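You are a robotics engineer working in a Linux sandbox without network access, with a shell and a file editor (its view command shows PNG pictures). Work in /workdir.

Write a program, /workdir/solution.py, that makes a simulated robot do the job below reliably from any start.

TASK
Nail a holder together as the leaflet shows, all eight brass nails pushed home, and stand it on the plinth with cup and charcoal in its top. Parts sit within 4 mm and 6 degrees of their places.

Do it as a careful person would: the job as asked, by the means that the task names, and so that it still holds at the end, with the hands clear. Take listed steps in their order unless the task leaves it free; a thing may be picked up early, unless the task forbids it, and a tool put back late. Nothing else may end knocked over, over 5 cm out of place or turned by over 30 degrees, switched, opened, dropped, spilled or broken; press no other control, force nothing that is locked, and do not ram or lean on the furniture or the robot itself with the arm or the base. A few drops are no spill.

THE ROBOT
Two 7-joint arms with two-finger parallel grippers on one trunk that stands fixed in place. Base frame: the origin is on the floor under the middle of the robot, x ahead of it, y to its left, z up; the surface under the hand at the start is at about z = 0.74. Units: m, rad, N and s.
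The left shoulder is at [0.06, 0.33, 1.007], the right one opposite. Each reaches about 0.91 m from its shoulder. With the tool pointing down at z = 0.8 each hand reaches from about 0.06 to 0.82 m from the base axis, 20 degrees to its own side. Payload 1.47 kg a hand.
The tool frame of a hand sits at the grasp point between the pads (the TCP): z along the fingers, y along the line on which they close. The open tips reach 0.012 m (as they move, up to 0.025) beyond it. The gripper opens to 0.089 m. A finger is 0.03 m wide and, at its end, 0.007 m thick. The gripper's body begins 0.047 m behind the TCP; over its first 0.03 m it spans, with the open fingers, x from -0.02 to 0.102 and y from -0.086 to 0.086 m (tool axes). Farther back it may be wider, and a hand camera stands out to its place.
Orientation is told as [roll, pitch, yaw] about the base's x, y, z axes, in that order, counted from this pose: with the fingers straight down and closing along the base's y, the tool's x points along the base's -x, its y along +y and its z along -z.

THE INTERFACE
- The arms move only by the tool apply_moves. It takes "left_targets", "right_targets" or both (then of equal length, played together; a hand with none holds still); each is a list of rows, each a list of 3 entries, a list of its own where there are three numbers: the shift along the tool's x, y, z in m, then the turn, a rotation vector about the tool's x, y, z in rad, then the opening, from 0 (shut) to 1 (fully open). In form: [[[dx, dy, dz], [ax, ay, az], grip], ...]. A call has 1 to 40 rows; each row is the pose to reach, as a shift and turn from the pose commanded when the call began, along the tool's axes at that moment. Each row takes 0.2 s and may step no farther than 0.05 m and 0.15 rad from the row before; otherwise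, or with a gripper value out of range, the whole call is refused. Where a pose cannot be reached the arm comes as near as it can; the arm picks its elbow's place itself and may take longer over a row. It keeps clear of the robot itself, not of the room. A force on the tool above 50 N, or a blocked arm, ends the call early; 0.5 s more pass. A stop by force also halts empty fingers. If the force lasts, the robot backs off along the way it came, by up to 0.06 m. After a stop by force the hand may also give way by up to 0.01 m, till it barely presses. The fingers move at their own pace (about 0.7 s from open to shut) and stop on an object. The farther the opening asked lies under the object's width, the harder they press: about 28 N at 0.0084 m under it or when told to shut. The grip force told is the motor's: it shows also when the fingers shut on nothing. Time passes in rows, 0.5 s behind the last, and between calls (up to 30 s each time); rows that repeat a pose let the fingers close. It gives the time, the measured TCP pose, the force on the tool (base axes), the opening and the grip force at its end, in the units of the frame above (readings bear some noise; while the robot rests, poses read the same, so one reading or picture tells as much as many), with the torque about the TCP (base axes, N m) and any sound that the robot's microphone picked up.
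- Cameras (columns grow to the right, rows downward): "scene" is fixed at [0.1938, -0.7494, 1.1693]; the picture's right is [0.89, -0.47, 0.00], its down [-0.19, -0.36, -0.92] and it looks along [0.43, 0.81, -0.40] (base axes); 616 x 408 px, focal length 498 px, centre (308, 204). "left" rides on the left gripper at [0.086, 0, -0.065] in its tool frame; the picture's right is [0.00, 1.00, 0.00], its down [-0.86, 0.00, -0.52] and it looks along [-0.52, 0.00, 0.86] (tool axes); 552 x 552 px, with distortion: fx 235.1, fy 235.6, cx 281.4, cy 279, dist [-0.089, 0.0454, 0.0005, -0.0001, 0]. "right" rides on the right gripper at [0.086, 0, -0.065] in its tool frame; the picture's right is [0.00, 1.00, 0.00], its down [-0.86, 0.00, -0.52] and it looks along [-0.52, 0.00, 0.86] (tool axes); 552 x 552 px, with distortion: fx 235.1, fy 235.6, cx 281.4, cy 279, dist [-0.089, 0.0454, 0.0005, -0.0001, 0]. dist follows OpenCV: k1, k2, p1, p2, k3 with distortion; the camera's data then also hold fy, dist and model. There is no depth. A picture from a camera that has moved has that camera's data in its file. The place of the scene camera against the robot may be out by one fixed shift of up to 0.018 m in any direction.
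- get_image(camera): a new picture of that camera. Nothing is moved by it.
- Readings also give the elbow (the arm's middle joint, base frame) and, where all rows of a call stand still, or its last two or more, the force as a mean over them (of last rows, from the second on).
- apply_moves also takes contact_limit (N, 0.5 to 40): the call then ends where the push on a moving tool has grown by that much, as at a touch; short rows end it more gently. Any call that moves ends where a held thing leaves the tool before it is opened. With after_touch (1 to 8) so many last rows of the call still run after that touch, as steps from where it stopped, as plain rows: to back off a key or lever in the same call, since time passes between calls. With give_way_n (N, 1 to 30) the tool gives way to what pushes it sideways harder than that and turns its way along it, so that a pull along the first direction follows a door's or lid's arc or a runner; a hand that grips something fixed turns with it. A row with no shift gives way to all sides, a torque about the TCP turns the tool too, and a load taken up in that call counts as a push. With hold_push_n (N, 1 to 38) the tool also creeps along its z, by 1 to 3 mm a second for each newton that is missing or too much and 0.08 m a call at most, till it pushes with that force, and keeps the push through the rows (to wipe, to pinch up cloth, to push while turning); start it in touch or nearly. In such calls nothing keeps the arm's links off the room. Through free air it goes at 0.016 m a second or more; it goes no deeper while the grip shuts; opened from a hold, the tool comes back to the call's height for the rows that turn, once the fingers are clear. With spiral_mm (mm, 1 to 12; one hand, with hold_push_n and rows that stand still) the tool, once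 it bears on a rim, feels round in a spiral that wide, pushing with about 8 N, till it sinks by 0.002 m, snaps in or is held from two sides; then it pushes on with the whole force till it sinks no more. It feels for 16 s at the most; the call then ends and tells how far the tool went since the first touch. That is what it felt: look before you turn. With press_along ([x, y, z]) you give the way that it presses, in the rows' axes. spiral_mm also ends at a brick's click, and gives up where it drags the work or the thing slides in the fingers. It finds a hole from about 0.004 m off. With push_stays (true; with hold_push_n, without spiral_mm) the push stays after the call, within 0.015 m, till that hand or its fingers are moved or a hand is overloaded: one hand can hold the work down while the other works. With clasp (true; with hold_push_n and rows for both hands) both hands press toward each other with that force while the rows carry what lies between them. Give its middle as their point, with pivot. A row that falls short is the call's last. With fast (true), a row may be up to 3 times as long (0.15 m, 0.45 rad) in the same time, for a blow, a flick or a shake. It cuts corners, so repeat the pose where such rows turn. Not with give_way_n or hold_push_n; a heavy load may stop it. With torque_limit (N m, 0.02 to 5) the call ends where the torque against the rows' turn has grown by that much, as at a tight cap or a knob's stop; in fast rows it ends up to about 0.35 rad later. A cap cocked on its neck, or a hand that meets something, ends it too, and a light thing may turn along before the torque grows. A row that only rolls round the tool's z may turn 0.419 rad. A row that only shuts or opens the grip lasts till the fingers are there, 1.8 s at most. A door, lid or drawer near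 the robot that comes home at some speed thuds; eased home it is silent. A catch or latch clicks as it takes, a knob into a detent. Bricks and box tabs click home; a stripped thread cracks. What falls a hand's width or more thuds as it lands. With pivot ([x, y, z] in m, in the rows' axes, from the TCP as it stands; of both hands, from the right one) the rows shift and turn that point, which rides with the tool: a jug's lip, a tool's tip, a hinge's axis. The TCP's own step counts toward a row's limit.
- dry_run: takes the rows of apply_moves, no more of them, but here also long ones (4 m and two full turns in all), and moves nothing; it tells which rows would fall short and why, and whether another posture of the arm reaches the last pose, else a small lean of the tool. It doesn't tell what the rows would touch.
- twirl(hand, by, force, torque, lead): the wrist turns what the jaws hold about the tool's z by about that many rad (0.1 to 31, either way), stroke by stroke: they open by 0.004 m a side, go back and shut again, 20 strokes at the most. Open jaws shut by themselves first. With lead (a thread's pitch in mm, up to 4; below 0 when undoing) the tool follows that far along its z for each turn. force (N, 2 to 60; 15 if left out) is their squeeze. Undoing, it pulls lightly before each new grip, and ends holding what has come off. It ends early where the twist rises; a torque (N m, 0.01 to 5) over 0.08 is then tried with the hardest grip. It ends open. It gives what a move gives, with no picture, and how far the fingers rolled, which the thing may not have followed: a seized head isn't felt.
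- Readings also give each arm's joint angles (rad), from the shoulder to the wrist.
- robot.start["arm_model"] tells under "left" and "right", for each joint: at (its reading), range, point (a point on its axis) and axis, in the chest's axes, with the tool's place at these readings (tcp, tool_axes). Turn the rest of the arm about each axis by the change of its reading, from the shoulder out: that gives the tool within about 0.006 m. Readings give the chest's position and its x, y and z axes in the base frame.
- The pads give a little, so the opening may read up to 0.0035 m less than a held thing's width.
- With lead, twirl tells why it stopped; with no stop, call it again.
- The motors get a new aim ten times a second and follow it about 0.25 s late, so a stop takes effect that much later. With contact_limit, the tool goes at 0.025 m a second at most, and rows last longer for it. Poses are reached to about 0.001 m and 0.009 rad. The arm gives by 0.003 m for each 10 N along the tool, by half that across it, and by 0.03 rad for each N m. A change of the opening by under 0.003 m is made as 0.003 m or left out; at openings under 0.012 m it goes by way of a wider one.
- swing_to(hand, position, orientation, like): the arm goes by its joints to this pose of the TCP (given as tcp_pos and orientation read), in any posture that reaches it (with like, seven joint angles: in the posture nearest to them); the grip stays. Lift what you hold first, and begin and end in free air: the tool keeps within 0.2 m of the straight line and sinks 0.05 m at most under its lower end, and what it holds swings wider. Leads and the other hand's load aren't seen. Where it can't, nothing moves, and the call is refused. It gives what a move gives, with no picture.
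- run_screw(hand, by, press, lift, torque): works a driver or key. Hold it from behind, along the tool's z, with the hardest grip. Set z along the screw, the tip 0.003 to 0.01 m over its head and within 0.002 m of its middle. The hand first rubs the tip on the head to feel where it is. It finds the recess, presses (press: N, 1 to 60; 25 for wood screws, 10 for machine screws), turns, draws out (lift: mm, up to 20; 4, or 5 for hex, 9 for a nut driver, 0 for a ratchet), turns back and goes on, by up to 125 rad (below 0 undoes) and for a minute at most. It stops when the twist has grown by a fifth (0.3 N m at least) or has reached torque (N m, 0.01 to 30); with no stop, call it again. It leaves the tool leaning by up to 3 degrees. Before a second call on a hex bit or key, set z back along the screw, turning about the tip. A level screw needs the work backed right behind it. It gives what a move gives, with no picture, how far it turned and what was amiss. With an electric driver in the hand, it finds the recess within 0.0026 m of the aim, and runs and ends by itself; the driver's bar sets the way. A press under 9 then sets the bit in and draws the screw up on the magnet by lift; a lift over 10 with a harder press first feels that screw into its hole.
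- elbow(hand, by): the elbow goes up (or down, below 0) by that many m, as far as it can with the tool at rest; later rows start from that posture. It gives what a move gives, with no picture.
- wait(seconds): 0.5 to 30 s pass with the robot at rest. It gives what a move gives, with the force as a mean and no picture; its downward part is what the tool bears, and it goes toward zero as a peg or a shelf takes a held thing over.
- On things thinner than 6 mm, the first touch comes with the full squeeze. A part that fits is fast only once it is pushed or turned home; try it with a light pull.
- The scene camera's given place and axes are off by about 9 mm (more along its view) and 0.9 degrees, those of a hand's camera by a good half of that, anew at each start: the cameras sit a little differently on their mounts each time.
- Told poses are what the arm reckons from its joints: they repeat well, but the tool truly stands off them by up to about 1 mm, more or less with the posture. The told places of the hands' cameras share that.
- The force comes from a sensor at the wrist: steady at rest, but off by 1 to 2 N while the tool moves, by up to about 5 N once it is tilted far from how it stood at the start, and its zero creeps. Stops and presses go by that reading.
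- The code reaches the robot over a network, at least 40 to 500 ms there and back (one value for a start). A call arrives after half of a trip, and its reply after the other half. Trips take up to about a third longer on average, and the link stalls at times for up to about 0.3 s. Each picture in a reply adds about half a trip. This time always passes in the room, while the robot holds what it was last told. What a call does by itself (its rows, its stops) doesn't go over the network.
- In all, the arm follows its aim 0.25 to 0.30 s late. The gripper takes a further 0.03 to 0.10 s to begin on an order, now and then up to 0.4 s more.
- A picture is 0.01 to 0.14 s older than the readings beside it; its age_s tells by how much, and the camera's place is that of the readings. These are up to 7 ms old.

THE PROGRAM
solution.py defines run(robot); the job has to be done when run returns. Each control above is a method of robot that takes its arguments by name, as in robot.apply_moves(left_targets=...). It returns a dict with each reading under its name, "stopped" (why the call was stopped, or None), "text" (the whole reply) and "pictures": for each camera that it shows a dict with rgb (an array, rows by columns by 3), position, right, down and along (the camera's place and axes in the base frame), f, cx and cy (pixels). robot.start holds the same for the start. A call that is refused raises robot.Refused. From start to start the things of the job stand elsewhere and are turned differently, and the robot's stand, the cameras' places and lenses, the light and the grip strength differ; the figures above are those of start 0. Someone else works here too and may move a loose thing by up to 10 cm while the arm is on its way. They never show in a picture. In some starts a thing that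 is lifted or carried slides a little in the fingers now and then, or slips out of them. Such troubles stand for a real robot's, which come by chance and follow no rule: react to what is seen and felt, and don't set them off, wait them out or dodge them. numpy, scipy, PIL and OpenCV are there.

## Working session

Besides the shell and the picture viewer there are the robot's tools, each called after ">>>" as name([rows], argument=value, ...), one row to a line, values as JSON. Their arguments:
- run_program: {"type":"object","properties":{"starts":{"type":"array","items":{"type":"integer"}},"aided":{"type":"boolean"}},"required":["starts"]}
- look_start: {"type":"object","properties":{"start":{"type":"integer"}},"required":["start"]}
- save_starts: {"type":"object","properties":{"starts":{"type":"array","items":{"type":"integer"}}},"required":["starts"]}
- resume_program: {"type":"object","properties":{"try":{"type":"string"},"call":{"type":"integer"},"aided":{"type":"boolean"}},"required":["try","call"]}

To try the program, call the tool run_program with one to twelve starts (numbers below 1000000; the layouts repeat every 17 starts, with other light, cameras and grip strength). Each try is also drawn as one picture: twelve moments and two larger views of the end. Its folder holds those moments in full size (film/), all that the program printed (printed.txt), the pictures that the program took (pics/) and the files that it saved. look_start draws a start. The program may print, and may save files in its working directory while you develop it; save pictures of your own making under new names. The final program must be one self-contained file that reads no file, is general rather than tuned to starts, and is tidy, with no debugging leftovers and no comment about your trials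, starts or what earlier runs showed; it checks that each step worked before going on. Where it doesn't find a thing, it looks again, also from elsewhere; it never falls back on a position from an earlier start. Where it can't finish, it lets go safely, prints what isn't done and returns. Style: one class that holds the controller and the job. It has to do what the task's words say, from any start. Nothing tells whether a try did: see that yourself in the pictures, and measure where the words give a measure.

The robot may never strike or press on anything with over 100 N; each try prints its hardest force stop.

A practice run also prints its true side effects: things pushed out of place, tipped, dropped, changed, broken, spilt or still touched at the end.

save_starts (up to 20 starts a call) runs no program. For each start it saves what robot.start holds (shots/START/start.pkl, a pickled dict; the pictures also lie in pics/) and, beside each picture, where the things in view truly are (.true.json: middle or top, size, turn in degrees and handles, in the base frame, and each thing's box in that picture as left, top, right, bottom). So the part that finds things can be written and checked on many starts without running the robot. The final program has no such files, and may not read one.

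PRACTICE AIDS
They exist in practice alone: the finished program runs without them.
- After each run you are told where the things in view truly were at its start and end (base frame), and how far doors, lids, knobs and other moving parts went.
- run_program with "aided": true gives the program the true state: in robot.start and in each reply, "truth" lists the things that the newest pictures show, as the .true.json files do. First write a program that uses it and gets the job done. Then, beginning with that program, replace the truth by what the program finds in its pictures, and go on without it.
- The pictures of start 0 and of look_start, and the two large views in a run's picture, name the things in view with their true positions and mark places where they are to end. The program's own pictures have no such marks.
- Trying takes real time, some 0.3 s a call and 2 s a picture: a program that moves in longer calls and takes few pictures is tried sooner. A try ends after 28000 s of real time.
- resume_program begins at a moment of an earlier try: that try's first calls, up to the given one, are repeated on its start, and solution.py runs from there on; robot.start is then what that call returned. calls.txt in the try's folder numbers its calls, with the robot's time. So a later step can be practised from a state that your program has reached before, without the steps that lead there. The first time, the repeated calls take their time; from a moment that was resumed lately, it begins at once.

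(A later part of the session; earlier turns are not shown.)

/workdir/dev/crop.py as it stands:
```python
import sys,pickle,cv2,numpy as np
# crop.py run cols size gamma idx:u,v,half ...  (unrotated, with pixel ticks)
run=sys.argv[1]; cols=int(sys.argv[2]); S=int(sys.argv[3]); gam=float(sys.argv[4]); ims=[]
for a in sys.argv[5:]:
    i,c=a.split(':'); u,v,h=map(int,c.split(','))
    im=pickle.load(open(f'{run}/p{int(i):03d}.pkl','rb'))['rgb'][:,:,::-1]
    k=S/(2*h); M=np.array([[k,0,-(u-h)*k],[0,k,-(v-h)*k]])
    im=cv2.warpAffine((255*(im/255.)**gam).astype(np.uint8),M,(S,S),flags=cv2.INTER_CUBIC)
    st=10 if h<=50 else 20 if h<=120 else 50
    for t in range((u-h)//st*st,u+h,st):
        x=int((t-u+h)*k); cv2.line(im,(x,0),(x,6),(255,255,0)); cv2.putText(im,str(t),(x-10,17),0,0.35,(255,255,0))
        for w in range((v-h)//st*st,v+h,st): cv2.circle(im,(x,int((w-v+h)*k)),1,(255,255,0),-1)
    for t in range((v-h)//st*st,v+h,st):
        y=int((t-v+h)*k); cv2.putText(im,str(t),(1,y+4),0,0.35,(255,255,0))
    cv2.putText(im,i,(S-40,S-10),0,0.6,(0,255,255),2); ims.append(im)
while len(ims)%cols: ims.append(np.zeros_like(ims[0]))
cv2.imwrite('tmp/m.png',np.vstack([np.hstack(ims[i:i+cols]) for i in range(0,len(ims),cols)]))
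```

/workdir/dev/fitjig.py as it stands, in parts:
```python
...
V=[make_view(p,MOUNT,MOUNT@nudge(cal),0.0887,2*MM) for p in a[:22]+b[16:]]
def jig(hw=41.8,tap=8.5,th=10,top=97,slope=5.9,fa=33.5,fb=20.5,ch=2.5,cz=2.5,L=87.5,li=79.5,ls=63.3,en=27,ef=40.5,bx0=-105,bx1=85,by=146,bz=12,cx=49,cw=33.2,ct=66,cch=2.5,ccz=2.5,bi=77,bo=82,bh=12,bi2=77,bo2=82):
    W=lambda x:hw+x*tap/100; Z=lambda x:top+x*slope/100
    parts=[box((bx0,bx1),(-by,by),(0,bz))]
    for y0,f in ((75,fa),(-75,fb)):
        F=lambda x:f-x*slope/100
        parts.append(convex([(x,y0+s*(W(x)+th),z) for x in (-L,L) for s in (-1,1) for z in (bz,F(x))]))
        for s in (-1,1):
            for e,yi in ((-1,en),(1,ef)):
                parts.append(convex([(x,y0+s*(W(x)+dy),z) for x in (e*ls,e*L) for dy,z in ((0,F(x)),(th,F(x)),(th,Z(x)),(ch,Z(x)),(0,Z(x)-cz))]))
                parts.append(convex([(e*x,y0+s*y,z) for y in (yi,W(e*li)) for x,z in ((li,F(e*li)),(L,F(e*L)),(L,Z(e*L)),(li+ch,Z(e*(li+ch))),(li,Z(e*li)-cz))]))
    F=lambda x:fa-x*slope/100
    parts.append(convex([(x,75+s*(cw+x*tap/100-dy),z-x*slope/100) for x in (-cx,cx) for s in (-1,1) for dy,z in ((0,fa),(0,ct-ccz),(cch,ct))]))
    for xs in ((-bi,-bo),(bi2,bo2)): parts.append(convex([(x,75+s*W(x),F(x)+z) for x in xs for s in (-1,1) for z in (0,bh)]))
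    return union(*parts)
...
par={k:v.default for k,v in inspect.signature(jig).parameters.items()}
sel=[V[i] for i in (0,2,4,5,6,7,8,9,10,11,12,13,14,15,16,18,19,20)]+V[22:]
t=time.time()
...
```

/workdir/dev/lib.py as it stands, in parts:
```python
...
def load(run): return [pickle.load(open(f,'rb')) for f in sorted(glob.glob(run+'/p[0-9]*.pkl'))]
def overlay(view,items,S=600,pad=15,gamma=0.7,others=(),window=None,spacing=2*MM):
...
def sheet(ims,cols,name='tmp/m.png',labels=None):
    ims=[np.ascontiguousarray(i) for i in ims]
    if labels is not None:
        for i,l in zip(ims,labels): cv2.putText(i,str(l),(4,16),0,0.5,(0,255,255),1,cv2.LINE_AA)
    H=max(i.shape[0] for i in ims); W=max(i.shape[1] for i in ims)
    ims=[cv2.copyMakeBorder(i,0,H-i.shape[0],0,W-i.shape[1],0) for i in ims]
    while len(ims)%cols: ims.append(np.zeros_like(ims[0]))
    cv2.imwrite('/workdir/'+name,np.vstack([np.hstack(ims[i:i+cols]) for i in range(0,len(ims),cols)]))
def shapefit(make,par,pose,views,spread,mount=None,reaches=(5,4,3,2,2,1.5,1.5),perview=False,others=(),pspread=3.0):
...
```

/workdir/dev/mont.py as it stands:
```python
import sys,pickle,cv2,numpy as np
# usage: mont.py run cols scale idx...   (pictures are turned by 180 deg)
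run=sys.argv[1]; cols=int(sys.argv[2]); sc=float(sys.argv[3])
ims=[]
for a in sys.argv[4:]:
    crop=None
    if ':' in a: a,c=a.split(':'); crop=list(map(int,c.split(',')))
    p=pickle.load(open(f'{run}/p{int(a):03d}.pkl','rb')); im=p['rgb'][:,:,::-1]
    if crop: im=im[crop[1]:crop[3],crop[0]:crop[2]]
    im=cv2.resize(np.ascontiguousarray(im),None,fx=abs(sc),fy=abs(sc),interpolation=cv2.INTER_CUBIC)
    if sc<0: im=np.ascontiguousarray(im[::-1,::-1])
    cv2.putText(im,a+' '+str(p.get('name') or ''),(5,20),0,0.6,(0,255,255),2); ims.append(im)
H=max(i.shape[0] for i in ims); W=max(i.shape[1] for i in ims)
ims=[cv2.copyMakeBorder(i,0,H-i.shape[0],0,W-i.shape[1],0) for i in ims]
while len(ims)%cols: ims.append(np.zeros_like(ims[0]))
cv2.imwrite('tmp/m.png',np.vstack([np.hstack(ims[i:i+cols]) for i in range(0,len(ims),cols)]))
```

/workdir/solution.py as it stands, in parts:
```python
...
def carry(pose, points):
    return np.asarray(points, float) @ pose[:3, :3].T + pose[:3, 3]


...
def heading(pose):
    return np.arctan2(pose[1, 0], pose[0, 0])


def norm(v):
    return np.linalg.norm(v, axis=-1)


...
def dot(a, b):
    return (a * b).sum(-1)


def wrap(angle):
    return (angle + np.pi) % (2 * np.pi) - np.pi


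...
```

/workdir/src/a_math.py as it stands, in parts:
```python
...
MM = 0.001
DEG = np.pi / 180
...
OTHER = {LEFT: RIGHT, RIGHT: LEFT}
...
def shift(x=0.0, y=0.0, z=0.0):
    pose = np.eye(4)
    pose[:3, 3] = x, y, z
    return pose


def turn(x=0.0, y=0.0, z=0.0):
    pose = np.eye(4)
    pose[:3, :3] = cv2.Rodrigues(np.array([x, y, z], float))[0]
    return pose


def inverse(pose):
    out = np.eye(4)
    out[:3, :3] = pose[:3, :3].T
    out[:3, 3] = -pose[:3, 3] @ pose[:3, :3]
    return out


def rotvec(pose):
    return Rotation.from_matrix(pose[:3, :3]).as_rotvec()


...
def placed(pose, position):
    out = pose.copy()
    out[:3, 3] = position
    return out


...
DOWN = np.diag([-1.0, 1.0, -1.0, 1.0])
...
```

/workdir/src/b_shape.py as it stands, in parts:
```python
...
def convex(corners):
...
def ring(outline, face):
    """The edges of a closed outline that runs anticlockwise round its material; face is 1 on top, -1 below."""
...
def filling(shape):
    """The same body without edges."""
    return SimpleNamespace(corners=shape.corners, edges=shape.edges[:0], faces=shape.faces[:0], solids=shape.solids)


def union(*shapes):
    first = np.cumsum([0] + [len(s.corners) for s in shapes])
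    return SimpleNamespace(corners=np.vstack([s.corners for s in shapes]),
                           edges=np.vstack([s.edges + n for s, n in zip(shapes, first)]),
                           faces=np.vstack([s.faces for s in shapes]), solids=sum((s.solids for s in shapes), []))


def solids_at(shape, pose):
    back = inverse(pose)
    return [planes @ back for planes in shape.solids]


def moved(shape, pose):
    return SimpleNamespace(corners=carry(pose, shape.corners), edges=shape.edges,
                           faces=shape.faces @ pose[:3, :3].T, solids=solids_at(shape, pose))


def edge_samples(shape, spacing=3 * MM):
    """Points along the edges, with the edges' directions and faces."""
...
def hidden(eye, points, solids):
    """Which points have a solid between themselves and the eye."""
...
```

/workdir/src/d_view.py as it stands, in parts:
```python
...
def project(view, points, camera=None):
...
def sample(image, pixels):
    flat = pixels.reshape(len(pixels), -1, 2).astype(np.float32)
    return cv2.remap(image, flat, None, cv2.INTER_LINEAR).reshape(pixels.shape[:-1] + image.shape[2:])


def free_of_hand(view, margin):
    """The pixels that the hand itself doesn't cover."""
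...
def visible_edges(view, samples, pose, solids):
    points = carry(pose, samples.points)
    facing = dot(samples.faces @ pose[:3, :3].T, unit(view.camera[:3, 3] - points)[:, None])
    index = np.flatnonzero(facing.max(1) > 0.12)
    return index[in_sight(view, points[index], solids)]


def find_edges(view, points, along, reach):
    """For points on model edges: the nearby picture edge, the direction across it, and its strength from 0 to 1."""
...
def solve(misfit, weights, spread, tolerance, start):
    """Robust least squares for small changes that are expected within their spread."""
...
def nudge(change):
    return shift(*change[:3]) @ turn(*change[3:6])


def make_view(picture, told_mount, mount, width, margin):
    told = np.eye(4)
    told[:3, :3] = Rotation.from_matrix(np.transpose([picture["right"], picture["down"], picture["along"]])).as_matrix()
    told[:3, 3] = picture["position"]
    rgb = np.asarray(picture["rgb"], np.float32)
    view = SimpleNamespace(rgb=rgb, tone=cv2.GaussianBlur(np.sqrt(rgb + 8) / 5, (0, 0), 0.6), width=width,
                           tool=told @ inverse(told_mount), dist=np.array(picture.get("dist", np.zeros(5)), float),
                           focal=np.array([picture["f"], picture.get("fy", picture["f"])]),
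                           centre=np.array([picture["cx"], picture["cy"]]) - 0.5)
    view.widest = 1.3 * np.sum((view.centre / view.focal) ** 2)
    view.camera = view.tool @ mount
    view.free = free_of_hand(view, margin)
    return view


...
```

View /workdir/tmp/m.png

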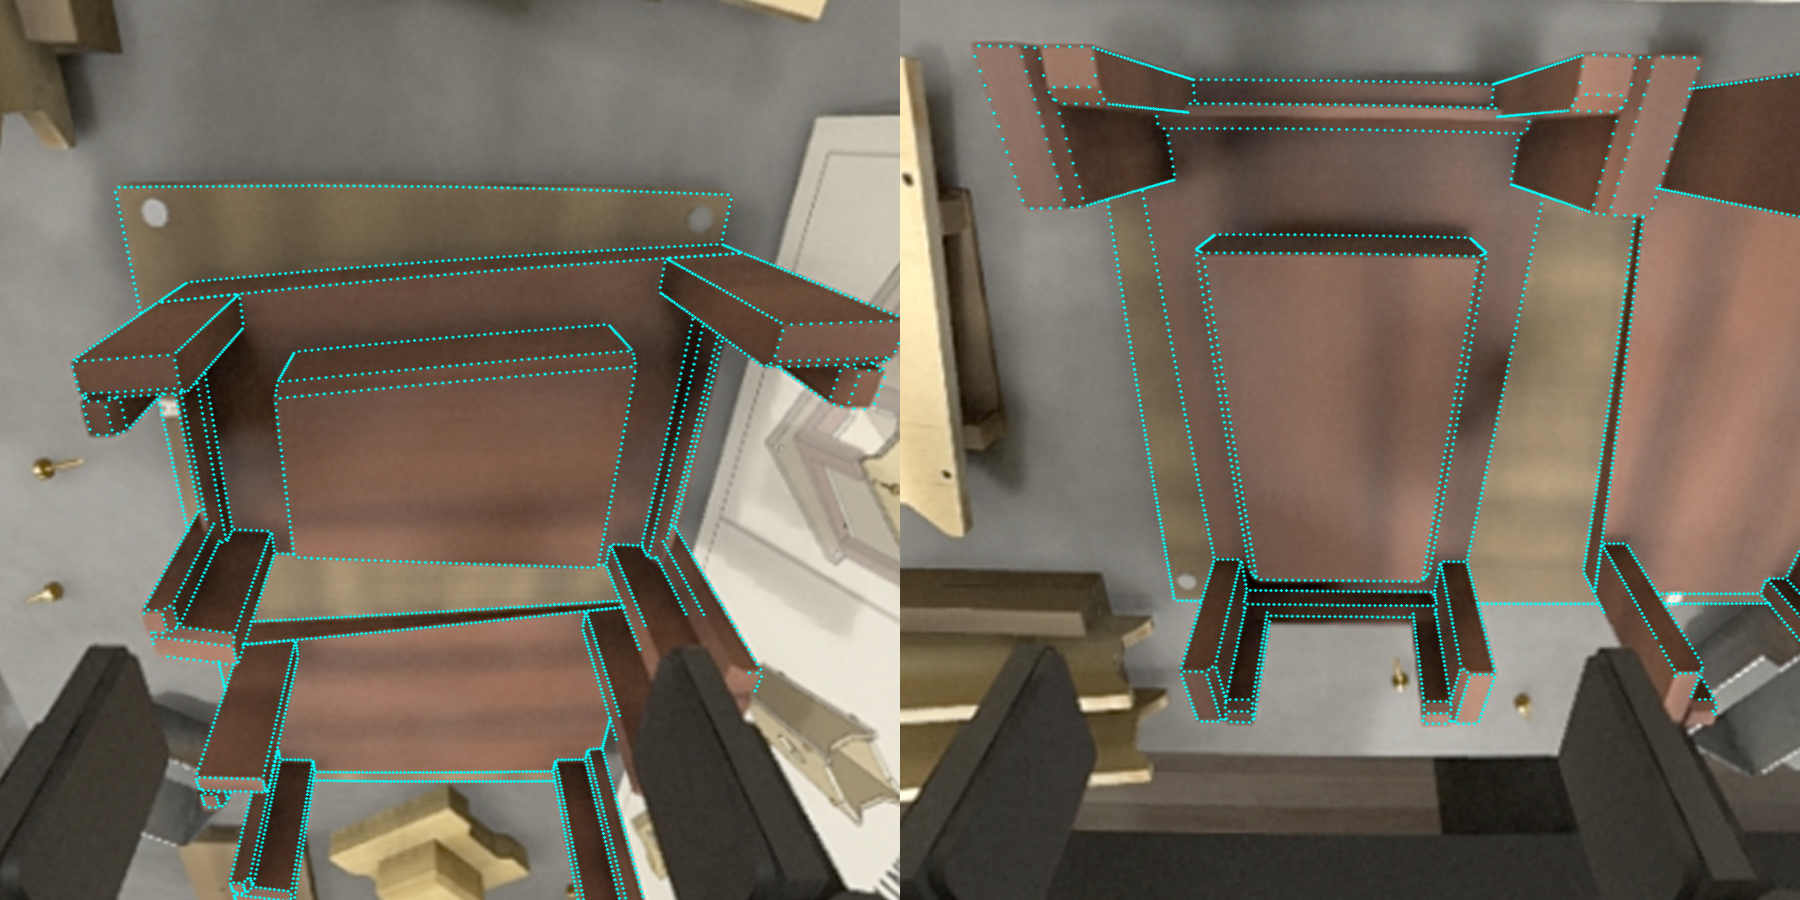

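```bash
cd /workdir && python3 - <<'E'
s=open('dev/fitjig.py').read()
s=s.replace("bi=77,bo=82,bh=12,bi2=77,bo2=82)","bi=76.6,bo=82.5,bh=13,bc=2.5,bcz=4)").replace("hw=41.8,tap=8.5,th=10,top=97,slope=5.9,fa=33.5,fb=20.5","hw=42.3,tap=8.2,th=10,top=97.5,slope=6.1,fa=33.9,fb=21.5").replace("bx0=-105,bx1=85,by=146","bx0=-106,bx1=88,by=149.4").replace("ct=66,cch=2.5,ccz=2.5","ct=65,cch=2.8,ccz=4.8")
s=s.replace("for xs in ((-bi,-bo),(bi2,bo2)): parts.append(convex([(x,75+s*W(x),F(x)+z) for x in xs for s in (-1,1) for z in (0,bh)]))","for e in (-1,1): parts.append(convex([(e*x,75+s*W(e*x),F(e*80)+z) for x,z in ((bi,0),(bo,0),(bo,bh),(bi+bc,bh),(bi,bh-bcz)) for s in (-1,1)]))")
s=s.replace("parts=[box((bx0,bx1),(-by,by),(0,bz))]","parts=[ring([(bx0,-by,12),(bx1,-by,12),(bx1,by,12),(bx0,by,12)],1)]").replace("(bz,F(x))","(12,F(x))")
s=s.replace("sel=[V[i] for i in (0,2,4,5,6,7,8,9,10,11,12,13,14,15,16,18,19,20)]+V[22:]","sel=V")
open('dev/fitjig.py','w').write(s)
E
python3 dev/fitjig.py | tail -3
cat > dev/fitparts.py <<'E'
from lib import *
import inspect
a=load('runs/003_start0'); b=load('runs/004_start0'); cams=pickle.load(open('tmp/cams.pkl','rb'))
cal=np.load('runs/003_start0/cal_left.npy')
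V=[make_view(p,MOUNT,MOUNT@nudge(cal),0.0887,2*MM) for p in a[:22]+b[16:]]
for v,c in zip(V,cams): v.camera=c
def prism(o,z0,z1,fill):
    return union(ring([(x,y,z1) for x,y in o],1),ring([(x,y,z0) for x,y in o],-1),*[filling(convex([(x,y,z) for x,y in f for z in (z0,z1)])) for f in fill])
def board(L,hw,tap,horn,d0,d1,n0,n1,t):
    W=lambda x:hw+x*tap/100
    h=[(-L+d0,-n0),(-L,horn-W(-L)),(-L,-W(-L)),(L,-W(L)),(L,horn-W(L)),(L-d1,-n1)]
    return prism(h+[(x,-y) for x,y in h[::-1]],-t/2,t/2,[[(x,s*W(x)) for x in (d0-L,L-d1) for s in (-1,1)]])
def key(L=79,hw=41.3,tap=8.3,horn=7,d0=13,d1=13,n0=15.2,n1=27,t=7.5): return board(**locals())
def side(L=76,hw=28.4,tap=6.1,horn=5,d0=10,d1=10,n0=11,n1=19,t=7.5): return board(**locals())
def plinth(hx=46,hy=46,h=18,d=8,a=28,b=18,bx=27,by=23,top=41,ch=2.5,cz=4,tx=0.5,ty=0.5):
    q=[(-hx,-hy),(hx,-hy),(hx,-a),(hx-d,-b),(hx-d,b),(hx,a)]; o=q[1:]+[(-x,-y) for x,y in q]+q[:1]
    o=[(-y,x) for x,y in o] if ROT else o
    return union(prism(o,0,h,[[(x*(hx-d),y*(hy-d)) for x in (-1,1) for y in (-1,1)]]),convex([(x*(bx+dx),y*(by+dy),z) for x in (-1,1) for y in (-1,1) for dx,dy,z in ((tx,ty,h),(0,0,top-cz),(-ch,-ch,top))]))
def cup(hx=29,hy=36,c=4,top=40,bx=25,by=31,ex=42,ey=19,ez=40):
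    O=lambda x,y,z:[(x,-y+c,z),(x,y-c,z),(x-c,y,z),(c-x,y,z),(-x,y-c,z),(-x,c-y,z),(c-x,-y,z),(x-c,-y,z)]
    return union(ring(O(hx,hy,top),1),ring(O(bx,by,0),-1),filling(convex(O(hx,hy,top)+O(bx,by,0))),*[box((s*hx,s*ex),(-ey,ey),(ez-0.7,ez)) for s in (-1,1)])
def D(f): return {k:v.default for k,v in inspect.signature(f).parameters.items()}
fl=[.005,.005,1e-4,1e-4,1e-4,.03]; ims=[]
def go(f,T,idx,sp=fl,show=1,**k):
    p,T=shapefit(f,D(f),T,[V[i] for i in idx],sp,**k)
    for i in idx[:show]: ims.append(overlay(V[i],[(f(**p),T)],450))
go(key,shift(.603,.369,.7637)@turn(z=-7*DEG),[19,20,6,7,8,16,22,24,25],[.005,.005,.002,.003,.003,.03])
go(side,shift(.418,.355,.7803)@turn(z=90*DEG)@turn(y=-3.5*DEG)@turn(x=90*DEG),[21,17,18,7,25,22,0],[.005,.005,.002,.01,.01,.03])
ROT=1
go(plinth,shift(.582,-.112,.7403)@turn(z=-143*DEG),[14,12,30,4,11,2,5,27,29,31,13],show=3)
go(cup,shift(.433,-.009,.7403)@turn(z=56*DEG),[14,11,28,13,9,10,12,27,29,30,31],show=3)
sheet(ims,4)
E
python3 dev/fitparts.py
```

```text
{'hw': 42.32, 'tap': 8.21, 'th': 10.01, 'top': 97.37, 'slope': 6.32, 'fa': 33.73, 'fb': 21.43, 'ch': 2.33, 'cz': 2.9, 'L': 87.89, 'li': 80.07, 'ls': 63.56, 'en': 27.19, 'ef': 40.21, 'bx0': -106.02, 'bx1': 88.43, 'by': 149.38, 'bz': 12.0, 'cx': 48.89, 'cw': 33.23, 'ct': 64.77, 'cch': 2.85, 'ccz': 4.9, 'bi': 77.0, 'bo': 82.09, 'bh': 13.41, 'bc': 2.96, 'bcz': 5.78} [582.6 119.2 740. ] [-0.07  0.17 -0.07]
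mount [-0.04  0.36  0.21  2.06  0.6  -0.21]
15.585447311401367
n 2794 score 0.897 med 0.166
{'L': 78.96, 'hw': 41.72, 'tap': 8.31, 'horn': 6.48, 'd0': 12.74, 'd1': 12.95, 'n0': 15.47, 'n1': 26.62, 't': 6.94} [603.2 368.4 763.2] [-0.26  0.07 -6.92]
n 1243 score 0.765 med 0.274
{'L': 75.62, 'hw': 28.74, 'tap': 7.36, 'horn': 4.79, 'd0': 9.83, 'd1': 10.33, 'n0': 9.81, 'n1': 15.45, 't': 7.28} [417.4 355.  779.8] [71.68 67.41 71.36]
n 4662 score 0.522 med 0.26
{'hx': 45.8, 'hy': 45.94, 'h': 17.14, 'd': 11.19, 'a': 13.38, 'b': 19.11, 'bx': 25.49, 'by': 25.31, 'top': 41.02, 'ch': 1.86, 'cz': 5.72, 'tx': 0.82, 'ty': 0.35} [ 581.1 -112.7  740.6] [  -0.     -0.   -143.47]
n 2699 score 0.786 med 0.274
{'hx': 27.97, 'hy': 34.78, 'c': 1.59, 'top': 39.95, 'bx': 24.08, 'by': 31.21, 'ex': 41.99, 'ey': 18.96, 'ez': 40.11} [431.8  -9.1 740.3] [-0.    0.   55.41]
```

View /workdir/tmp/m.png

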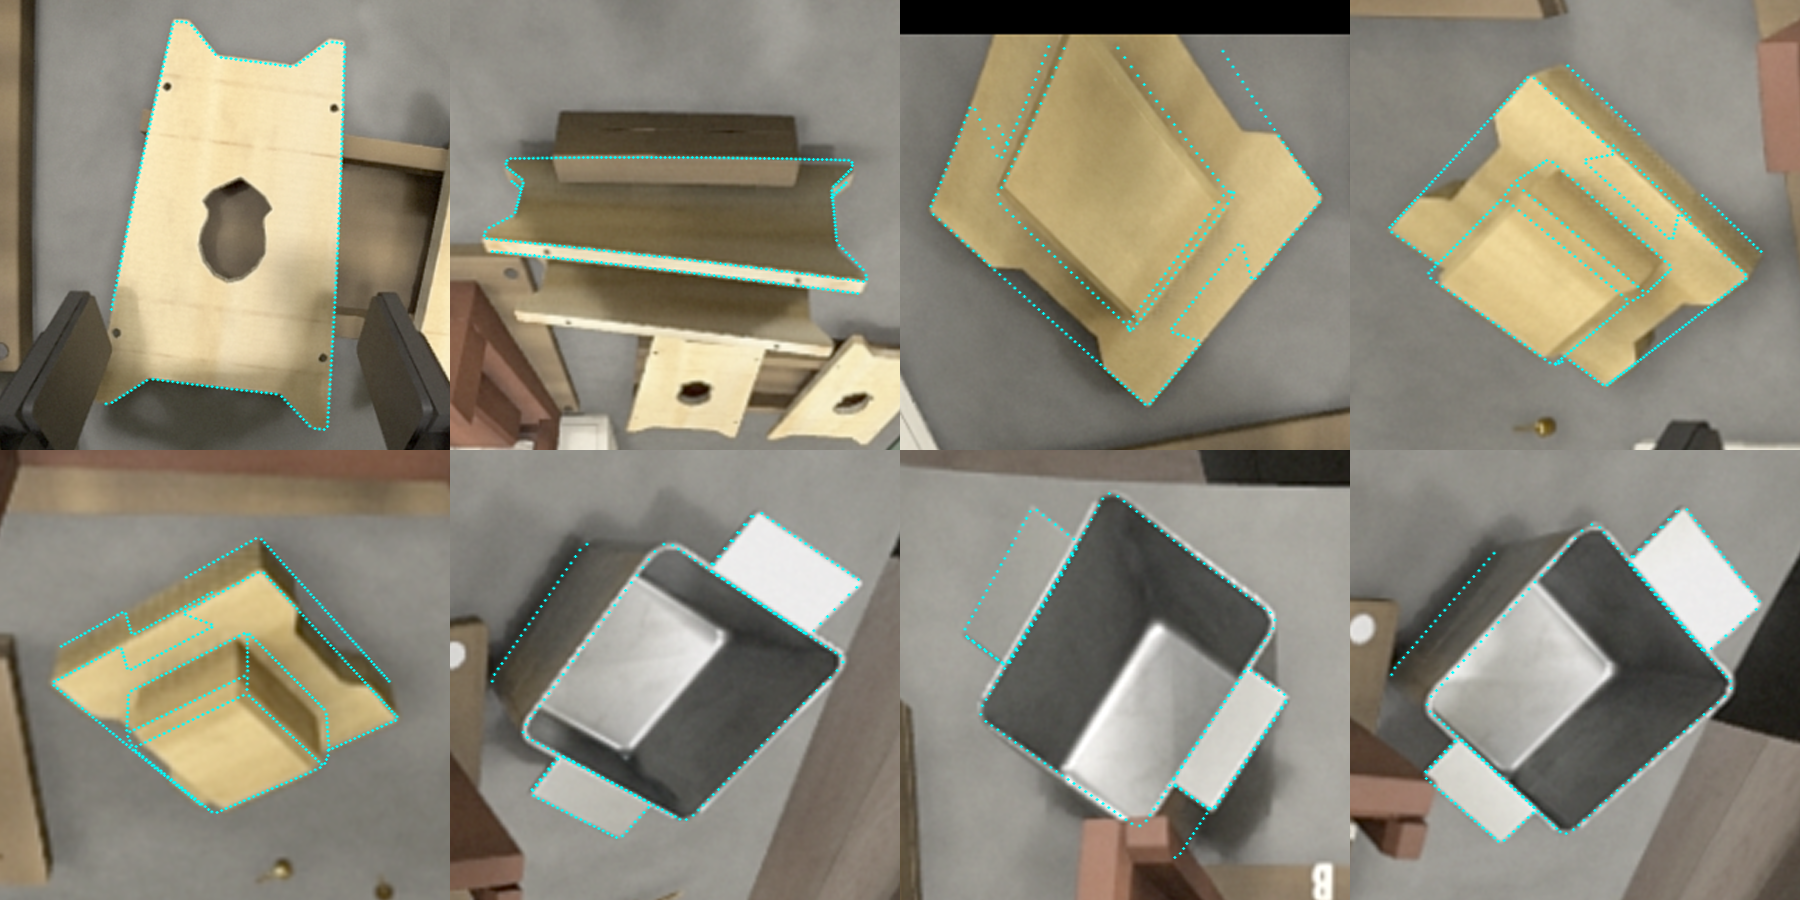

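```bash
cd /workdir && python3 - <<'E'
s=open('dev/fitparts.py').read()
s=s[:s.index("go(key,")]+'''
ROT=0
def pl(hx=46,hy=46,h=17,d=8,a=25,b=14,bx=22.5,by=26.5,top=41,ch=2.5,cz=5,tx=0.5,ty=0.5): return plinth(**locals())
go(pl,shift(.581,-.1125,.740)@turn(z=-143*DEG),[14,12,30,4,11,2,5,27,29,31,13],show=2)
def sd(L=76,hw=28.4,horn=5,d0=10,d1=10,n0=11,n1=17,t=7.5): return board(tap=6.1,**locals())
go(sd,shift(.4175,.355,.7803)@turn(z=90*DEG)@turn(y=-3.5*DEG)@turn(x=90*DEG),[21,17,18,7,25,22,0],[.005,.005,.002,.01,.01,.03],show=0,others=box((400,484),(305,405),(740,768)).solids)
go(sd,shift(.4655,.355,.7803)@turn(z=90*DEG)@turn(y=-3.5*DEG)@turn(x=90*DEG),[24,21,17,18,7,25,22,0,19,29],[.005,.005,.002,.01,.01,.03],show=1,others=box((400,484),(305,405),(740,768)).solids)
def cp(hx=29,hy=36,top=40,bx=24,by=29,ex=42,ey=19,ez=40): return cup(c=4,**locals())
go(cp,shift(.432,-.009,.74)@turn(z=56*DEG),[14,11,28,13,9,10,12,27,29,30,31],show=0,reaches=(2,1.5,1.5))
def rack(rx=38,rw=5,ry=112,h=20): return union(*[box((s*rx-rw,s*rx+rw),(-ry,ry),(0,h)) for s in (-1,1)])
K=key(); 
go(rack,shift(.6105,.431,.74)@turn(z=-7*DEG),[25,24,19,20,6,7,8,16,22],show=2,others=solids_at(K,shift(.603,.369,.7637)@turn(z=-7*DEG))+solids_at(K,shift(.618,.493,.7637)@turn(z=-7*DEG)))
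def leaf(w=210,h=265,lean=134): return convex([(x,y,z) for y in (-w,w) for x,z in ((0,1),(lean,h),(lean+3,h-1),(3,0))])
go(leaf,shift(.6935,.081,.74),[21,0,1,2,3,4,5,6,16,14],show=2,reaches=(10,8,5,3,2))
sheet(ims,4)
'''
open('dev/fitparts2.py','w').write(s)
E
python3 dev/fitparts2.py; python3 - <<'E'
import sys; sys.path.insert(0,'dev')
from lib import *
for h in OTHER:
    M=[]
    for s in range(17):
        d=pickle.load(open(f'shots/{s}/start.pkl','rb')); p=d['pictures'][h]
        T=np.eye(4); T[:3,:3]=Rotation.from_euler('xyz',d[h+'_orientation']).as_matrix(); T=placed(T@DOWN,d[h+'_tcp_pos'])
        v=make_view(p,np.eye(4),np.eye(4),0.08,0); m=inverse(T)@v.camera; M.append(np.r_[m[:3,3],rotvec(m@inverse(MOUNT))])
    print(h,(np.mean(M,0)*1000).round(2),(np.std(M,0)*1000).round(2))
print(turn(71.68*DEG,67.41*DEG,71.36*DEG).round(3))
E
```

```text
n 4812 score 0.881 med 0.174
{'hx': 45.99, 'hy': 45.8, 'h': 17.09, 'd': 7.04, 'a': 24.38, 'b': 15.84, 'bx': 22.07, 'by': 26.15, 'top': 41.17, 'ch': 2.72, 'cz': 4.74, 'tx': -0.12, 'ty': -0.41} [ 581.1 -112.8  740.6] [  -0.     -0.   -143.42]
n 1079 score 0.868 med 0.254
{'L': 75.57, 'hw': 27.7, 'horn': 4.21, 'd0': 10.04, 'd1': 10.03, 'n0': 9.65, 'n1': 17.44, 't': 7.29} [417.4 354.6 780.8] [72.19 67.17 71.82]
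n 1643 score 0.783 med 0.252
{'L': 75.42, 'hw': 27.48, 'horn': 4.76, 'd0': 9.88, 'd1': 10.03, 'n0': 9.43, 'n1': 17.25, 't': 7.31} [465.3 354.6 780.8] [72.16 67.39 71.49]
n 2681 score 0.779 med 0.286
{'hx': 28.0, 'hy': 35.52, 'top': 40.2, 'bx': 23.84, 'by': 30.45, 'ex': 42.0, 'ey': 19.0, 'ez': 40.36} [432.2  -9.5 740. ] [-0.    0.   55.81]
n 1374 score 0.71 med 0.311
{'rx': 38.08, 'rw': 5.0, 'ry': 109.22, 'h': 19.23} [610.7 432.2 740. ] [-0.    0.   -6.91]
n 3515 score 0.644 med 0.375
{'w': 211.63, 'h': 264.74, 'lean': 148.2} [694.7  79.9 740.9] [ 0.    0.   -0.36]
left [ 87.08   0.6  -63.63   0.13  -0.09   0.28] [0.88 0.11 0.81 0.87 1.1  1.26]
right [ 86.58   0.79 -64.89   0.09  -0.15  -0.09] [0.82 0.17 0.55 0.86 1.22 1.23]
[[ 0.006 -0.002  1.     0.   ]
 [ 0.998 -0.055 -0.007  0.   ]
 [ 0.055  0.998  0.002  0.   ]
 [ 0.     0.     0.     1.   ]]
```

View /workdir/tmp/m.png

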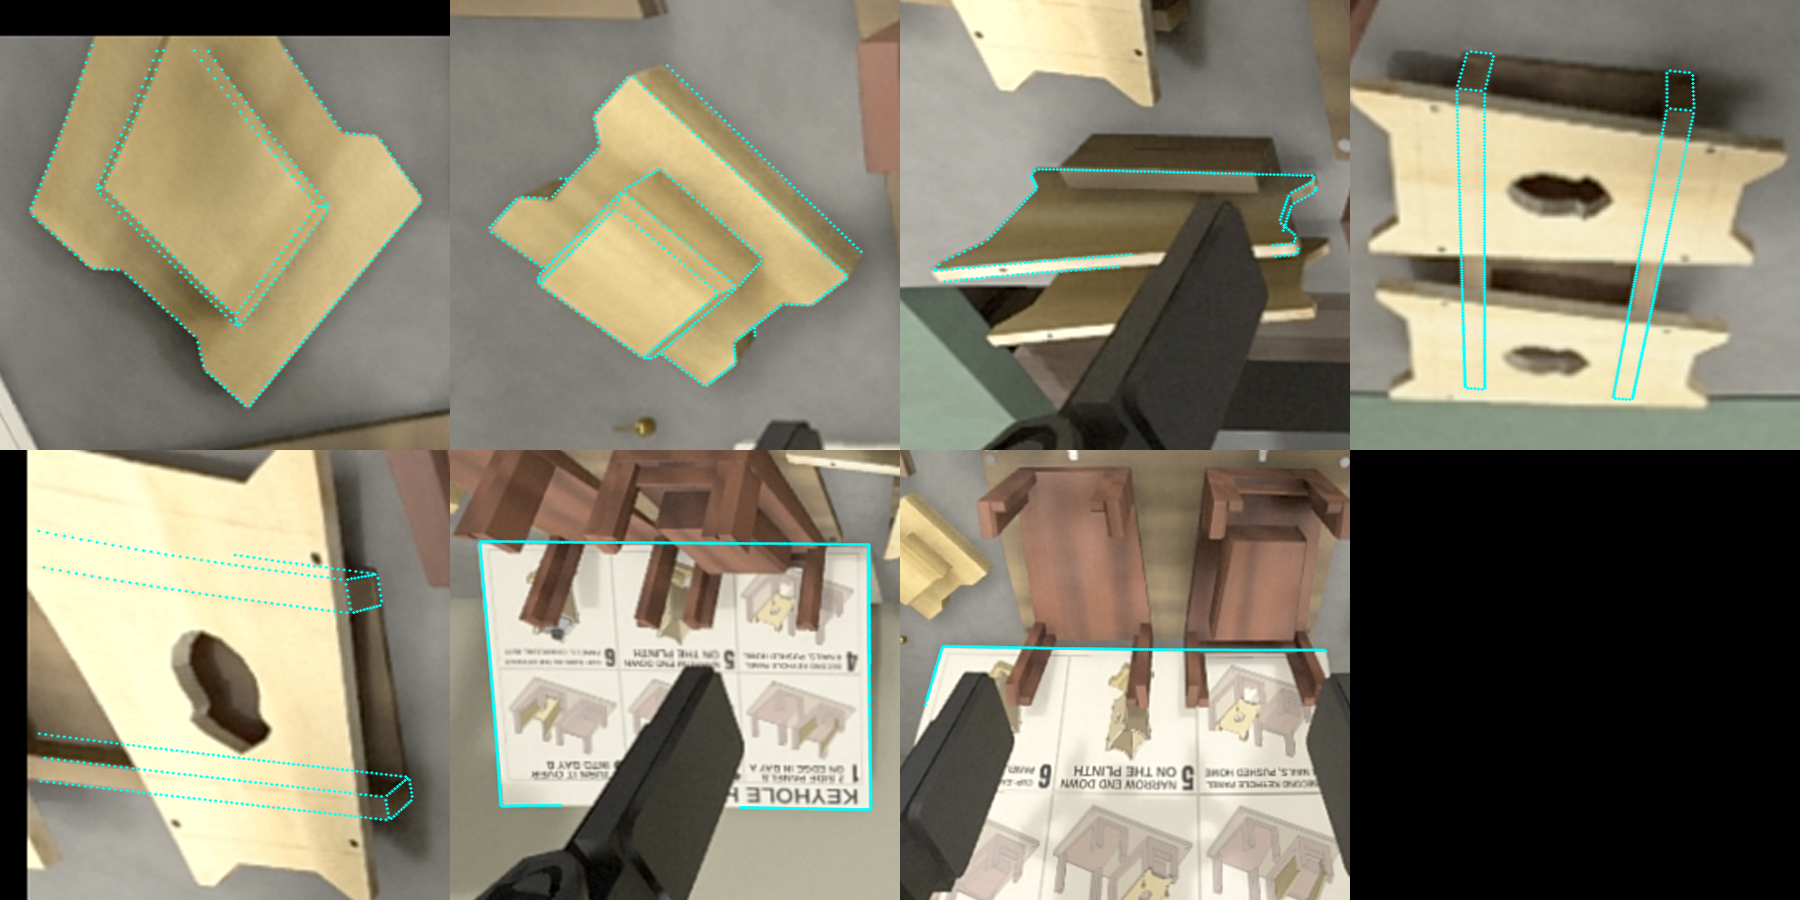

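```bash
cd /workdir
python3 - <<'E'
s=open('/workdir/src/d_view.py').read()
s=s[:s.index("def make_view")]+'''def told_camera(picture):
    told = np.eye(4)
    told[:3, :3] = Rotation.from_matrix(np.transpose([picture["right"], picture["down"], picture["along"]])).as_matrix()
    return placed(told, picture["position"])


def make_view(picture, mount, correction, width, margin):
    rgb = np.asarray(picture["rgb"], np.float32)
    told = told_camera(picture)
    view = SimpleNamespace(rgb=rgb, tone=cv2.GaussianBlur(np.sqrt(rgb + 8) / 5, (0, 0), 0.6), width=width,
                           told=told, camera=told @ correction, tool=told @ inverse(mount),
                           dist=np.array(picture.get("dist", np.zeros(5)), float),
                           focal=np.array([picture["f"], picture.get("fy", picture["f"])]),
                           centre=np.array([picture["cx"], picture["cy"]]) - 0.5)
    view.widest = 1.3 * np.sum((view.centre / view.focal) ** 2)
    view.free = free_of_hand(view, margin)
    return view


def fit_pose(views, shape, pose, spread, around=(), reaches=(5, 3, 2, 1.5), calibrate=False):
    """Lays a shape's edges on those in the views.

    The spread says how far the pose may move and turn along its own axes. Gives the pose, the share
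    of the edges that agree, and (when calibrating) what is to be added to the cameras' poses.
    """
    samples = edge_samples(shape, 2 * MM)
    spread = np.maximum(np.r_[spread, [5 * MM] * 3 + [0.01] * 3] if calibrate else spread, 1e-7) * 0.3
    change, agreement = np.zeros(len(spread)), 0.0

    def camera(view, c):
        return view.camera @ nudge(c[6:]) if calibrate else view.camera

    def misfit(c):
        points = carry(pose @ nudge(c), samples.points)
        return np.concatenate([dot(project(v, points[i], camera(v, c)) - at, across) for v, i, at, across, _ in found])

    for reach in reaches:
        now, found = pose @ nudge(change), []
        for view in views:
            trial = SimpleNamespace(**{**vars(view), "camera": camera(view, change)})
            index = visible_edges(trial, samples, now, solids_at(shape, now) + list(around))
            if len(index):
                found.append((view, index) + find_edges(trial, carry(now, samples.points[index]),
                                                        samples.along[index] @ now[:3, :3].T, reach))
        if sum(len(f[1]) for f in found) < 20:
            return pose, 0.0, np.eye(4)
        strength = np.concatenate([f[4] for f in found])
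        change = solve(misfit, strength, spread, 0.6 * reach, change)
        agreement = np.mean(strength * np.exp(-misfit(change) ** 2))
    return pose @ nudge(change), agreement, nudge(change[6:]) if calibrate else np.eye(4)


def ground_grid(low, high, cell):
    return np.stack(np.meshgrid(np.arange(low[0], high[0], cell), np.arange(low[1], high[1], cell)), -1)


def at_height(grid, z):
    return np.concatenate([grid, np.full(grid.shape[:-1] + (1,), z)], -1)


def grain_at(views, grid, z):
    """How the pictures' edges run on a level plane: doubled directions, at most 1 long."""
    total, count = np.zeros(grid.shape, np.float32), np.zeros(grid.shape[:2], np.float32)
    for view in views:
        pixels = project(view, at_height(grid, z))
        plan = cv2.GaussianBlur(sample(view.tone, pixels), (0, 0), 0.7)
        gx, gy = cv2.Sobel(plan, -1, 1, 0) / 8, cv2.Sobel(plan, -1, 0, 1) / 8
        xx, yy, xy = dot(gx, gx), dot(gy, gy), dot(gx, gy)
        weight = cv2.erode(sample(view.free, pixels), np.ones((5, 5))) / (1 + (norm(at_height(grid, z) - view.camera[:3, 3]) / 0.4) ** 4)
        total += np.dstack([xx - yy, 2 * xy]) * (weight / (xx + yy + 0.002))[..., None]
        count += weight
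    return total / (count[..., None] + 0.05)


def search(views, shape, rest, low, high, yaws, count, cell=2.5 * MM):
    """The likeliest poses of a shape that lies as in rest, anywhere between two corners and at any of the yaws."""
    lying = moved(shape, rest)
    samples = edge_samples(lying, 2 * cell)
    upper = (samples.faces[:, :, 2].max(1) > 0.9) & ~hidden(np.array([0, 0, 50.0]), samples.points, lying.solids)
    points, along = samples.points[upper], samples.along[upper]
    size = int(norm(points[:, :2]).max() / cell) + 2
    grid = ground_grid(np.asarray(low[:2]) - size * cell, np.asarray(high[:2]) + size * cell, cell)
    levels = np.round(points[:, 2] / (4 * MM))
    grain = {level: grain_at(views, grid, points[levels == level, 2].mean()).transpose(2, 0, 1).copy() for level in set(levels)}
    rows, columns = grid.shape[0] - 2 * size, grid.shape[1] - 2 * size
    scores = np.zeros((len(yaws), rows, columns), np.float32)
    for score, yaw in zip(scores, yaws):
        cells = np.round(carry(turn(z=yaw), points)[:, :2] / cell).astype(int) + size
        for (i, j), level, angle in zip(cells, levels, 2 * (np.arctan2(along[:, 1], along[:, 0]) + yaw)):
            window = grain[level][:, j:j + rows, i:i + columns]
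            score -= cv2.addWeighted(window[0], np.cos(angle), window[1], np.sin(angle), 0)
    poses = []
    for _ in range(count):
        k, j, i = np.unravel_index(scores.argmax(), scores.shape)
        poses.append((scores[k, j, i] / len(points), shift(*grid[j + size, i + size]) @ turn(z=yaws[k]) @ rest))
        scores[abs(wrap(yaws - yaws[k])) < 0.5, max(j - 6, 0):j + 7, max(i - 6, 0):i + 7] = -np.inf
    return poses
'''
open('/workdir/src/d_view.py','w').write(s)
E
cat > src/c_parts.py <<'E'


# The things, in mm. Panels, holder and bays have x toward the wide end, y across the holder and z up as they lie in the jig.

THICK = 7.5
FLARE, RISE = 0.083, 0.062
HOLE_X = 50


def half_width(x):
    return 41.6 + FLARE * x


def half_depth(x):
    return 28.2 + RISE * x


def slab(outline, low, high, fillings):
    return union(ring([(x, y, high) for x, y in outline], 1), ring([(x, y, low) for x, y in outline], -1),
                 *[filling(convex([(x, y, z) for x, y in part for z in (low, high)])) for part in fillings])


def panel_shape(end, half, horn, notch, narrow, wide):
    side = [(notch - end, -narrow), (-end, horn - half(-end)), (-end, -half(-end)),
            (end, -half(end)), (end, horn - half(end)), (end - notch, -wide)]
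    middle = [(x, s * half(x)) for x in (notch - end, end - notch) for s in (-1, 1)]
    return slab(side + [(x, -y) for x, y in side[::-1]], -THICK / 2, THICK / 2,
                [middle, side[1:5], [(x, -y) for x, y in side[1:5]]])


def jig_shape():
    def wall(x):
        return half_width(x) + 0.7

    parts = [ring([(-106, -149.4, 12), (88, -149.4, 12), (88, 149.4, 12), (-106, 149.4, 12)], 1),
             filling(box((-106, 88), (-149.4, 149.4), (0, 12)))]
    for y0, floor in ((75, 33.7), (-75, 21.4)):
        parts.append(convex([(x, y0 + s * (wall(x) + 10), z) for x in (-88, 88) for s in (-1, 1) for z in (12, floor - RISE * x)]))
        for s, (e, inner) in itertools.product((-1, 1), ((-1, 27.2), (1, 40.2))):
            def profile(x, thickness):
                low, top = floor - RISE * x, 97.4 + RISE * x
                return (0, low), (thickness, low), (thickness, top), (2.3, top), (0, top - 2.9)

            parts.append(convex([(x, y0 + s * (wall(x) + d), z) for x in (e * 63.6, e * 88) for d, z in profile(x, 10)]))
            parts.append(convex([(e * (80 + d), y0 + s * y, z) for y in (inner, wall(e * 80)) for d, z in profile(e * 84, 8)]))
    parts.append(convex([(x, 75 + s * (33.2 + FLARE * x - d), z - RISE * x) for x in (-48.9, 48.9) for s in (-1, 1)
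                         for d, z in ((0, 33.7), (0, 59.9), (2.9, 64.8))]))
    for e in (-1, 1):
        parts.append(convex([(e * x, 75 + s * wall(e * x), 33.7 - RISE * e * 80 + z) for s in (-1, 1)
                             for x, z in ((77, 0), (82.1, 0), (82.1, 13.4), (80, 13.4), (77, 7.6))]))
    return union(*parts)


def plinth_shape():
    half = [(46, -46), (46, -24.4), (39, -15.8), (39, 15.8), (46, 24.4), (46, 46)]
    base = slab(half + [(-x, -y) for x, y in half], 0, 17.5,
                [list(itertools.product(x, y)) for x, y in (((-39, 39), (-46, 46)), ((-46, 46), (24, 46)), ((-46, 46), (-46, -24)))])
    return union(base, convex([(a * (22 - d), b * (26 - d), z) for a in (-1, 1) for b in (-1, 1)
                               for d, z in ((0, 17.5), (0, 36.8), (2.7, 41.5))]))


def cup_shape():
    def rim(x, y, z):
        half = [(x, 4 - y), (x, y - 4), (x - 4, y), (4 - x, y)]
        return [(a, b, z) for a, b in half] + [(-a, -b, z) for a, b in half]

    return union(ring(rim(28.2, 35.5, 40), 1), filling(convex(rim(28.2, 35.5, 40) + rim(23.8, 30.4, 0))),
                 *[box((s * 28.2, s * 42), (-19, 19), (39.3, 40.1)) for s in (-1, 1)])


def circle(radius, count):
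    return [(radius * np.cos(a), radius * np.sin(a)) for a in np.arange(count) * 2 * np.pi / count]


KEYHOLE = [(-18.3, 0), (-13.5, 9), (-7, 13.6), (-3, 11), (7.5, 13.5), (15, 11.5), (21, 6.3), (23.4, 0)]
FACE_PANEL = union(panel_shape(79, half_width, 6.4, 12.9, 15.5, 26.7),
                   ring([(x, y, THICK / 2) for x, y in KEYHOLE] + [(x, -y, THICK / 2) for x, y in KEYHOLE[-2:0:-1]], 1))
SIDE_PANEL = moved(panel_shape(75.7, half_depth, 4.8, 10, 9.7, 17.5), turn(x=90 * DEG))
JIG, PLINTH, CUP = jig_shape(), plinth_shape(), cup_shape()
CHARCOAL = slab(circle(16.7, 16), 0, 16, [circle(16.7, 16)])
NAIL_BLOCK = box((-40, 40), (-75, 75), (0, 13))
SLOTTED_BLOCK = box((-50, 50), (-42, 42), (0, 28))
RACK = box((-43, 43), (-110, 110), (0, 19.5))
LEAFLET = union(convex([(x, y, z) for y in (-211, 211) for x, z in ((0, 1), (148, 265), (151, 264), (3, 0))]),
                filling(convex([(x, y, z) for y in (-200, 200) for x, z in ((3, 0), (150, 262), (195, 0))])))

# Places: the panels in the holder, the holder in the bays and on the plinth, the cup in the holder.
SIDE_PLACES = [shift(y=s * (half_width(0) - THICK / 2) * MM) @ turn(z=s * np.arctan(FLARE)) for s in (-1, 1)]
FACE_PLACE = shift(z=(half_depth(0) + THICK / 2) * MM) @ turn(y=-np.arctan(RISE))
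OVER = turn(x=np.pi)
HOLES = np.array([(x, s * (half_width(x) - THICK / 2), THICK / 2) for x in (-HOLE_X, HOLE_X) for s in (-1, 1)]) * MM
BAY_A, BAY_B = shift(0, 75 * MM, 62 * MM), shift(0, -75 * MM, 62 * MM)
ON_PLINTH = shift(z=96.5 * MM) @ turn(y=-90 * DEG)
CUP_PLACE = turn(y=90 * DEG) @ shift(z=(66 - 39.3) * MM)
SIDES = union(*[moved(SIDE_PANEL, place) for place in SIDE_PLACES])
TROUGH = union(SIDES, moved(FACE_PANEL, FACE_PLACE))
HOLDER = union(TROUGH, moved(FACE_PANEL, OVER @ FACE_PLACE))

# How the loose things rest, above the table top.
SIDE_REST = shift(z=40.3 * MM) @ turn(y=-np.arctan(RISE))
FACE_REST = shift(z=23.6 * MM)
E
cat > dev/build.py <<'E'
import glob,sys
src=''.join(open(f).read() for f in sorted(glob.glob('/workdir/src/[a-z]_*.py')))
if len(sys.argv)>1 and sys.argv[1]=='final':
    src=''.join(l for l in src.splitlines(True) if not l.rstrip().endswith('#dev'))
else:
    src+=open('/workdir/dev/hooks.py').read()
    for f in sys.argv[1:]: src+=open(f).read()
open('/workdir/solution.py','w').write(src); compile(src,'solution.py','exec'); print('built',len(src.splitlines()))
E
cat >> dev/lib.py <<'E'
MOUNT = shift(0.0868, 0.0007, -0.0643) @ turn(y=-31.1 * DEG) @ turn(z=90 * DEG)
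E
cat > dev/t_jig.py <<'E'
from lib import *
ims=[]
for s in range(17):
    d=pickle.load(open(f'shots/{s}/start.pkl','rb')); t=time.time()
    V=[make_view(d['pictures'][h],MOUNT,np.eye(4),0.0887,7*MM) for h in OTHER]
    c=search(V[:1],JIG,shift(z=0.74),(0.3,-0.3),(0.85,0.4),np.arange(-30,31,2)*DEG,3,cell=4*MM)
    T,a,_=fit_pose(V[:1],JIG,c[0][1],[.01,.01,.01,.01,.01,.03])
    L=[t for c_ in ('scene','left') for t in __import__('json').load(open(f'shots/{s}/pics/000_{c_}.true.json'))['things'] if t['name']=='leaflet']
    Tt=np.eye(4); Tt[:3,:3]=Rotation.from_euler('xyz',d['left_orientation']).as_matrix(); Tt=placed(Tt@DOWN,d['left_tcp_pos'])
    print(s,[round(float(x[0]),2) for x in c],T[:3,3].round(3),round(heading(T)/DEG,1),round(a,2),round(time.time()-t,1),(L[0]['centre']-T[:3,3]).round(3) if L else '',(inverse(Tt)@V[0].told)[:3,3].round(4))
E
python3 dev/t_jig.py
```

```text
0 [0.4, 0.29, 0.24] [0.583 0.112 0.739] -0.6 0.75 0.6  [ 0.0872  0.0006 -0.0641]
1 [0.33, 0.24, 0.23] [0.575 0.177 0.752] 0.0 0.79 0.5 [ 0.223 -0.054  0.121] [ 0.0869  0.0005 -0.0642]
2 [0.41, 0.3, 0.26] [0.527 0.169 0.746] -0.1 0.63 0.5 [ 0.226 -0.012  0.127] [ 0.0869  0.0007 -0.0641]
3 [0.34, 0.25, 0.22] [0.631 0.075 0.739] 0.7 0.78 0.5  [ 0.0867  0.0007 -0.0639]
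4 [0.37, 0.3, 0.28] [0.48  0.023 0.746] 0.1 0.72 0.5 [0.219 0.021 0.127] [ 0.087   0.0006 -0.0638]
5 [0.46, 0.36, 0.3] [0.485 0.12  0.739] -0.8 0.79 0.5 [ 0.209 -0.024  0.134] [ 0.087   0.0006 -0.0636]
6 [0.45, 0.31, 0.3] [0.431 0.07  0.74 ] 0.3 0.79 0.5 [ 0.217 -0.024  0.133] [ 0.0869  0.0006 -0.0641]
7 [0.48, 0.28, 0.27] [0.482 0.011 0.733] -0.1 0.76 0.5 [ 0.215 -0.012  0.14 ] [ 0.0869  0.0005 -0.0638]
8 [0.34, 0.21, 0.21] [0.584 0.225 0.734] -0.2 0.7 0.5 [ 0.202 -0.028  0.139] [ 0.0867  0.0005 -0.064 ]
9 [0.42, 0.31, 0.28] [0.527 0.072 0.736] 0.2 0.77 0.5 [ 0.219 -0.032  0.137] [ 0.0881  0.0007 -0.0633]
10 [0.4, 0.25, 0.22] [0.584 0.025 0.737] 0.3 0.74 0.5  [ 0.0869  0.0007 -0.064 ]
11 [0.39, 0.21, 0.2] [0.584 0.117 0.742] 0.1 0.7 0.6  [ 0.0874  0.0005 -0.064 ]
12 [0.31, 0.22, 0.22] [0.73  0.175 0.744] 0.9 0.65 0.5  [ 0.0868  0.0007 -0.0639]
13 [0.41, 0.27, 0.24] [0.58  0.222 0.735] -0.2 0.73 0.5 [ 0.21  -0.019  0.138] [ 0.0872  0.0005 -0.0642]
14 [0.41, 0.25, 0.22] [0.636 0.016 0.729] -0.0 0.72 0.5 [ 0.21  -0.026  0.144] [ 0.0868  0.0007 -0.0637]
15 [0.31, 0.22, 0.21] [0.638 0.072 0.729] 0.6 0.48 0.6  [ 0.0852  0.0004 -0.061 ]
16 [0.32, 0.2, 0.18] [0.627 0.071 0.736] -0.1 0.77 0.7 [ 0.21  -0.026  0.137] [ 0.0899  0.0007 -0.0621]
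```

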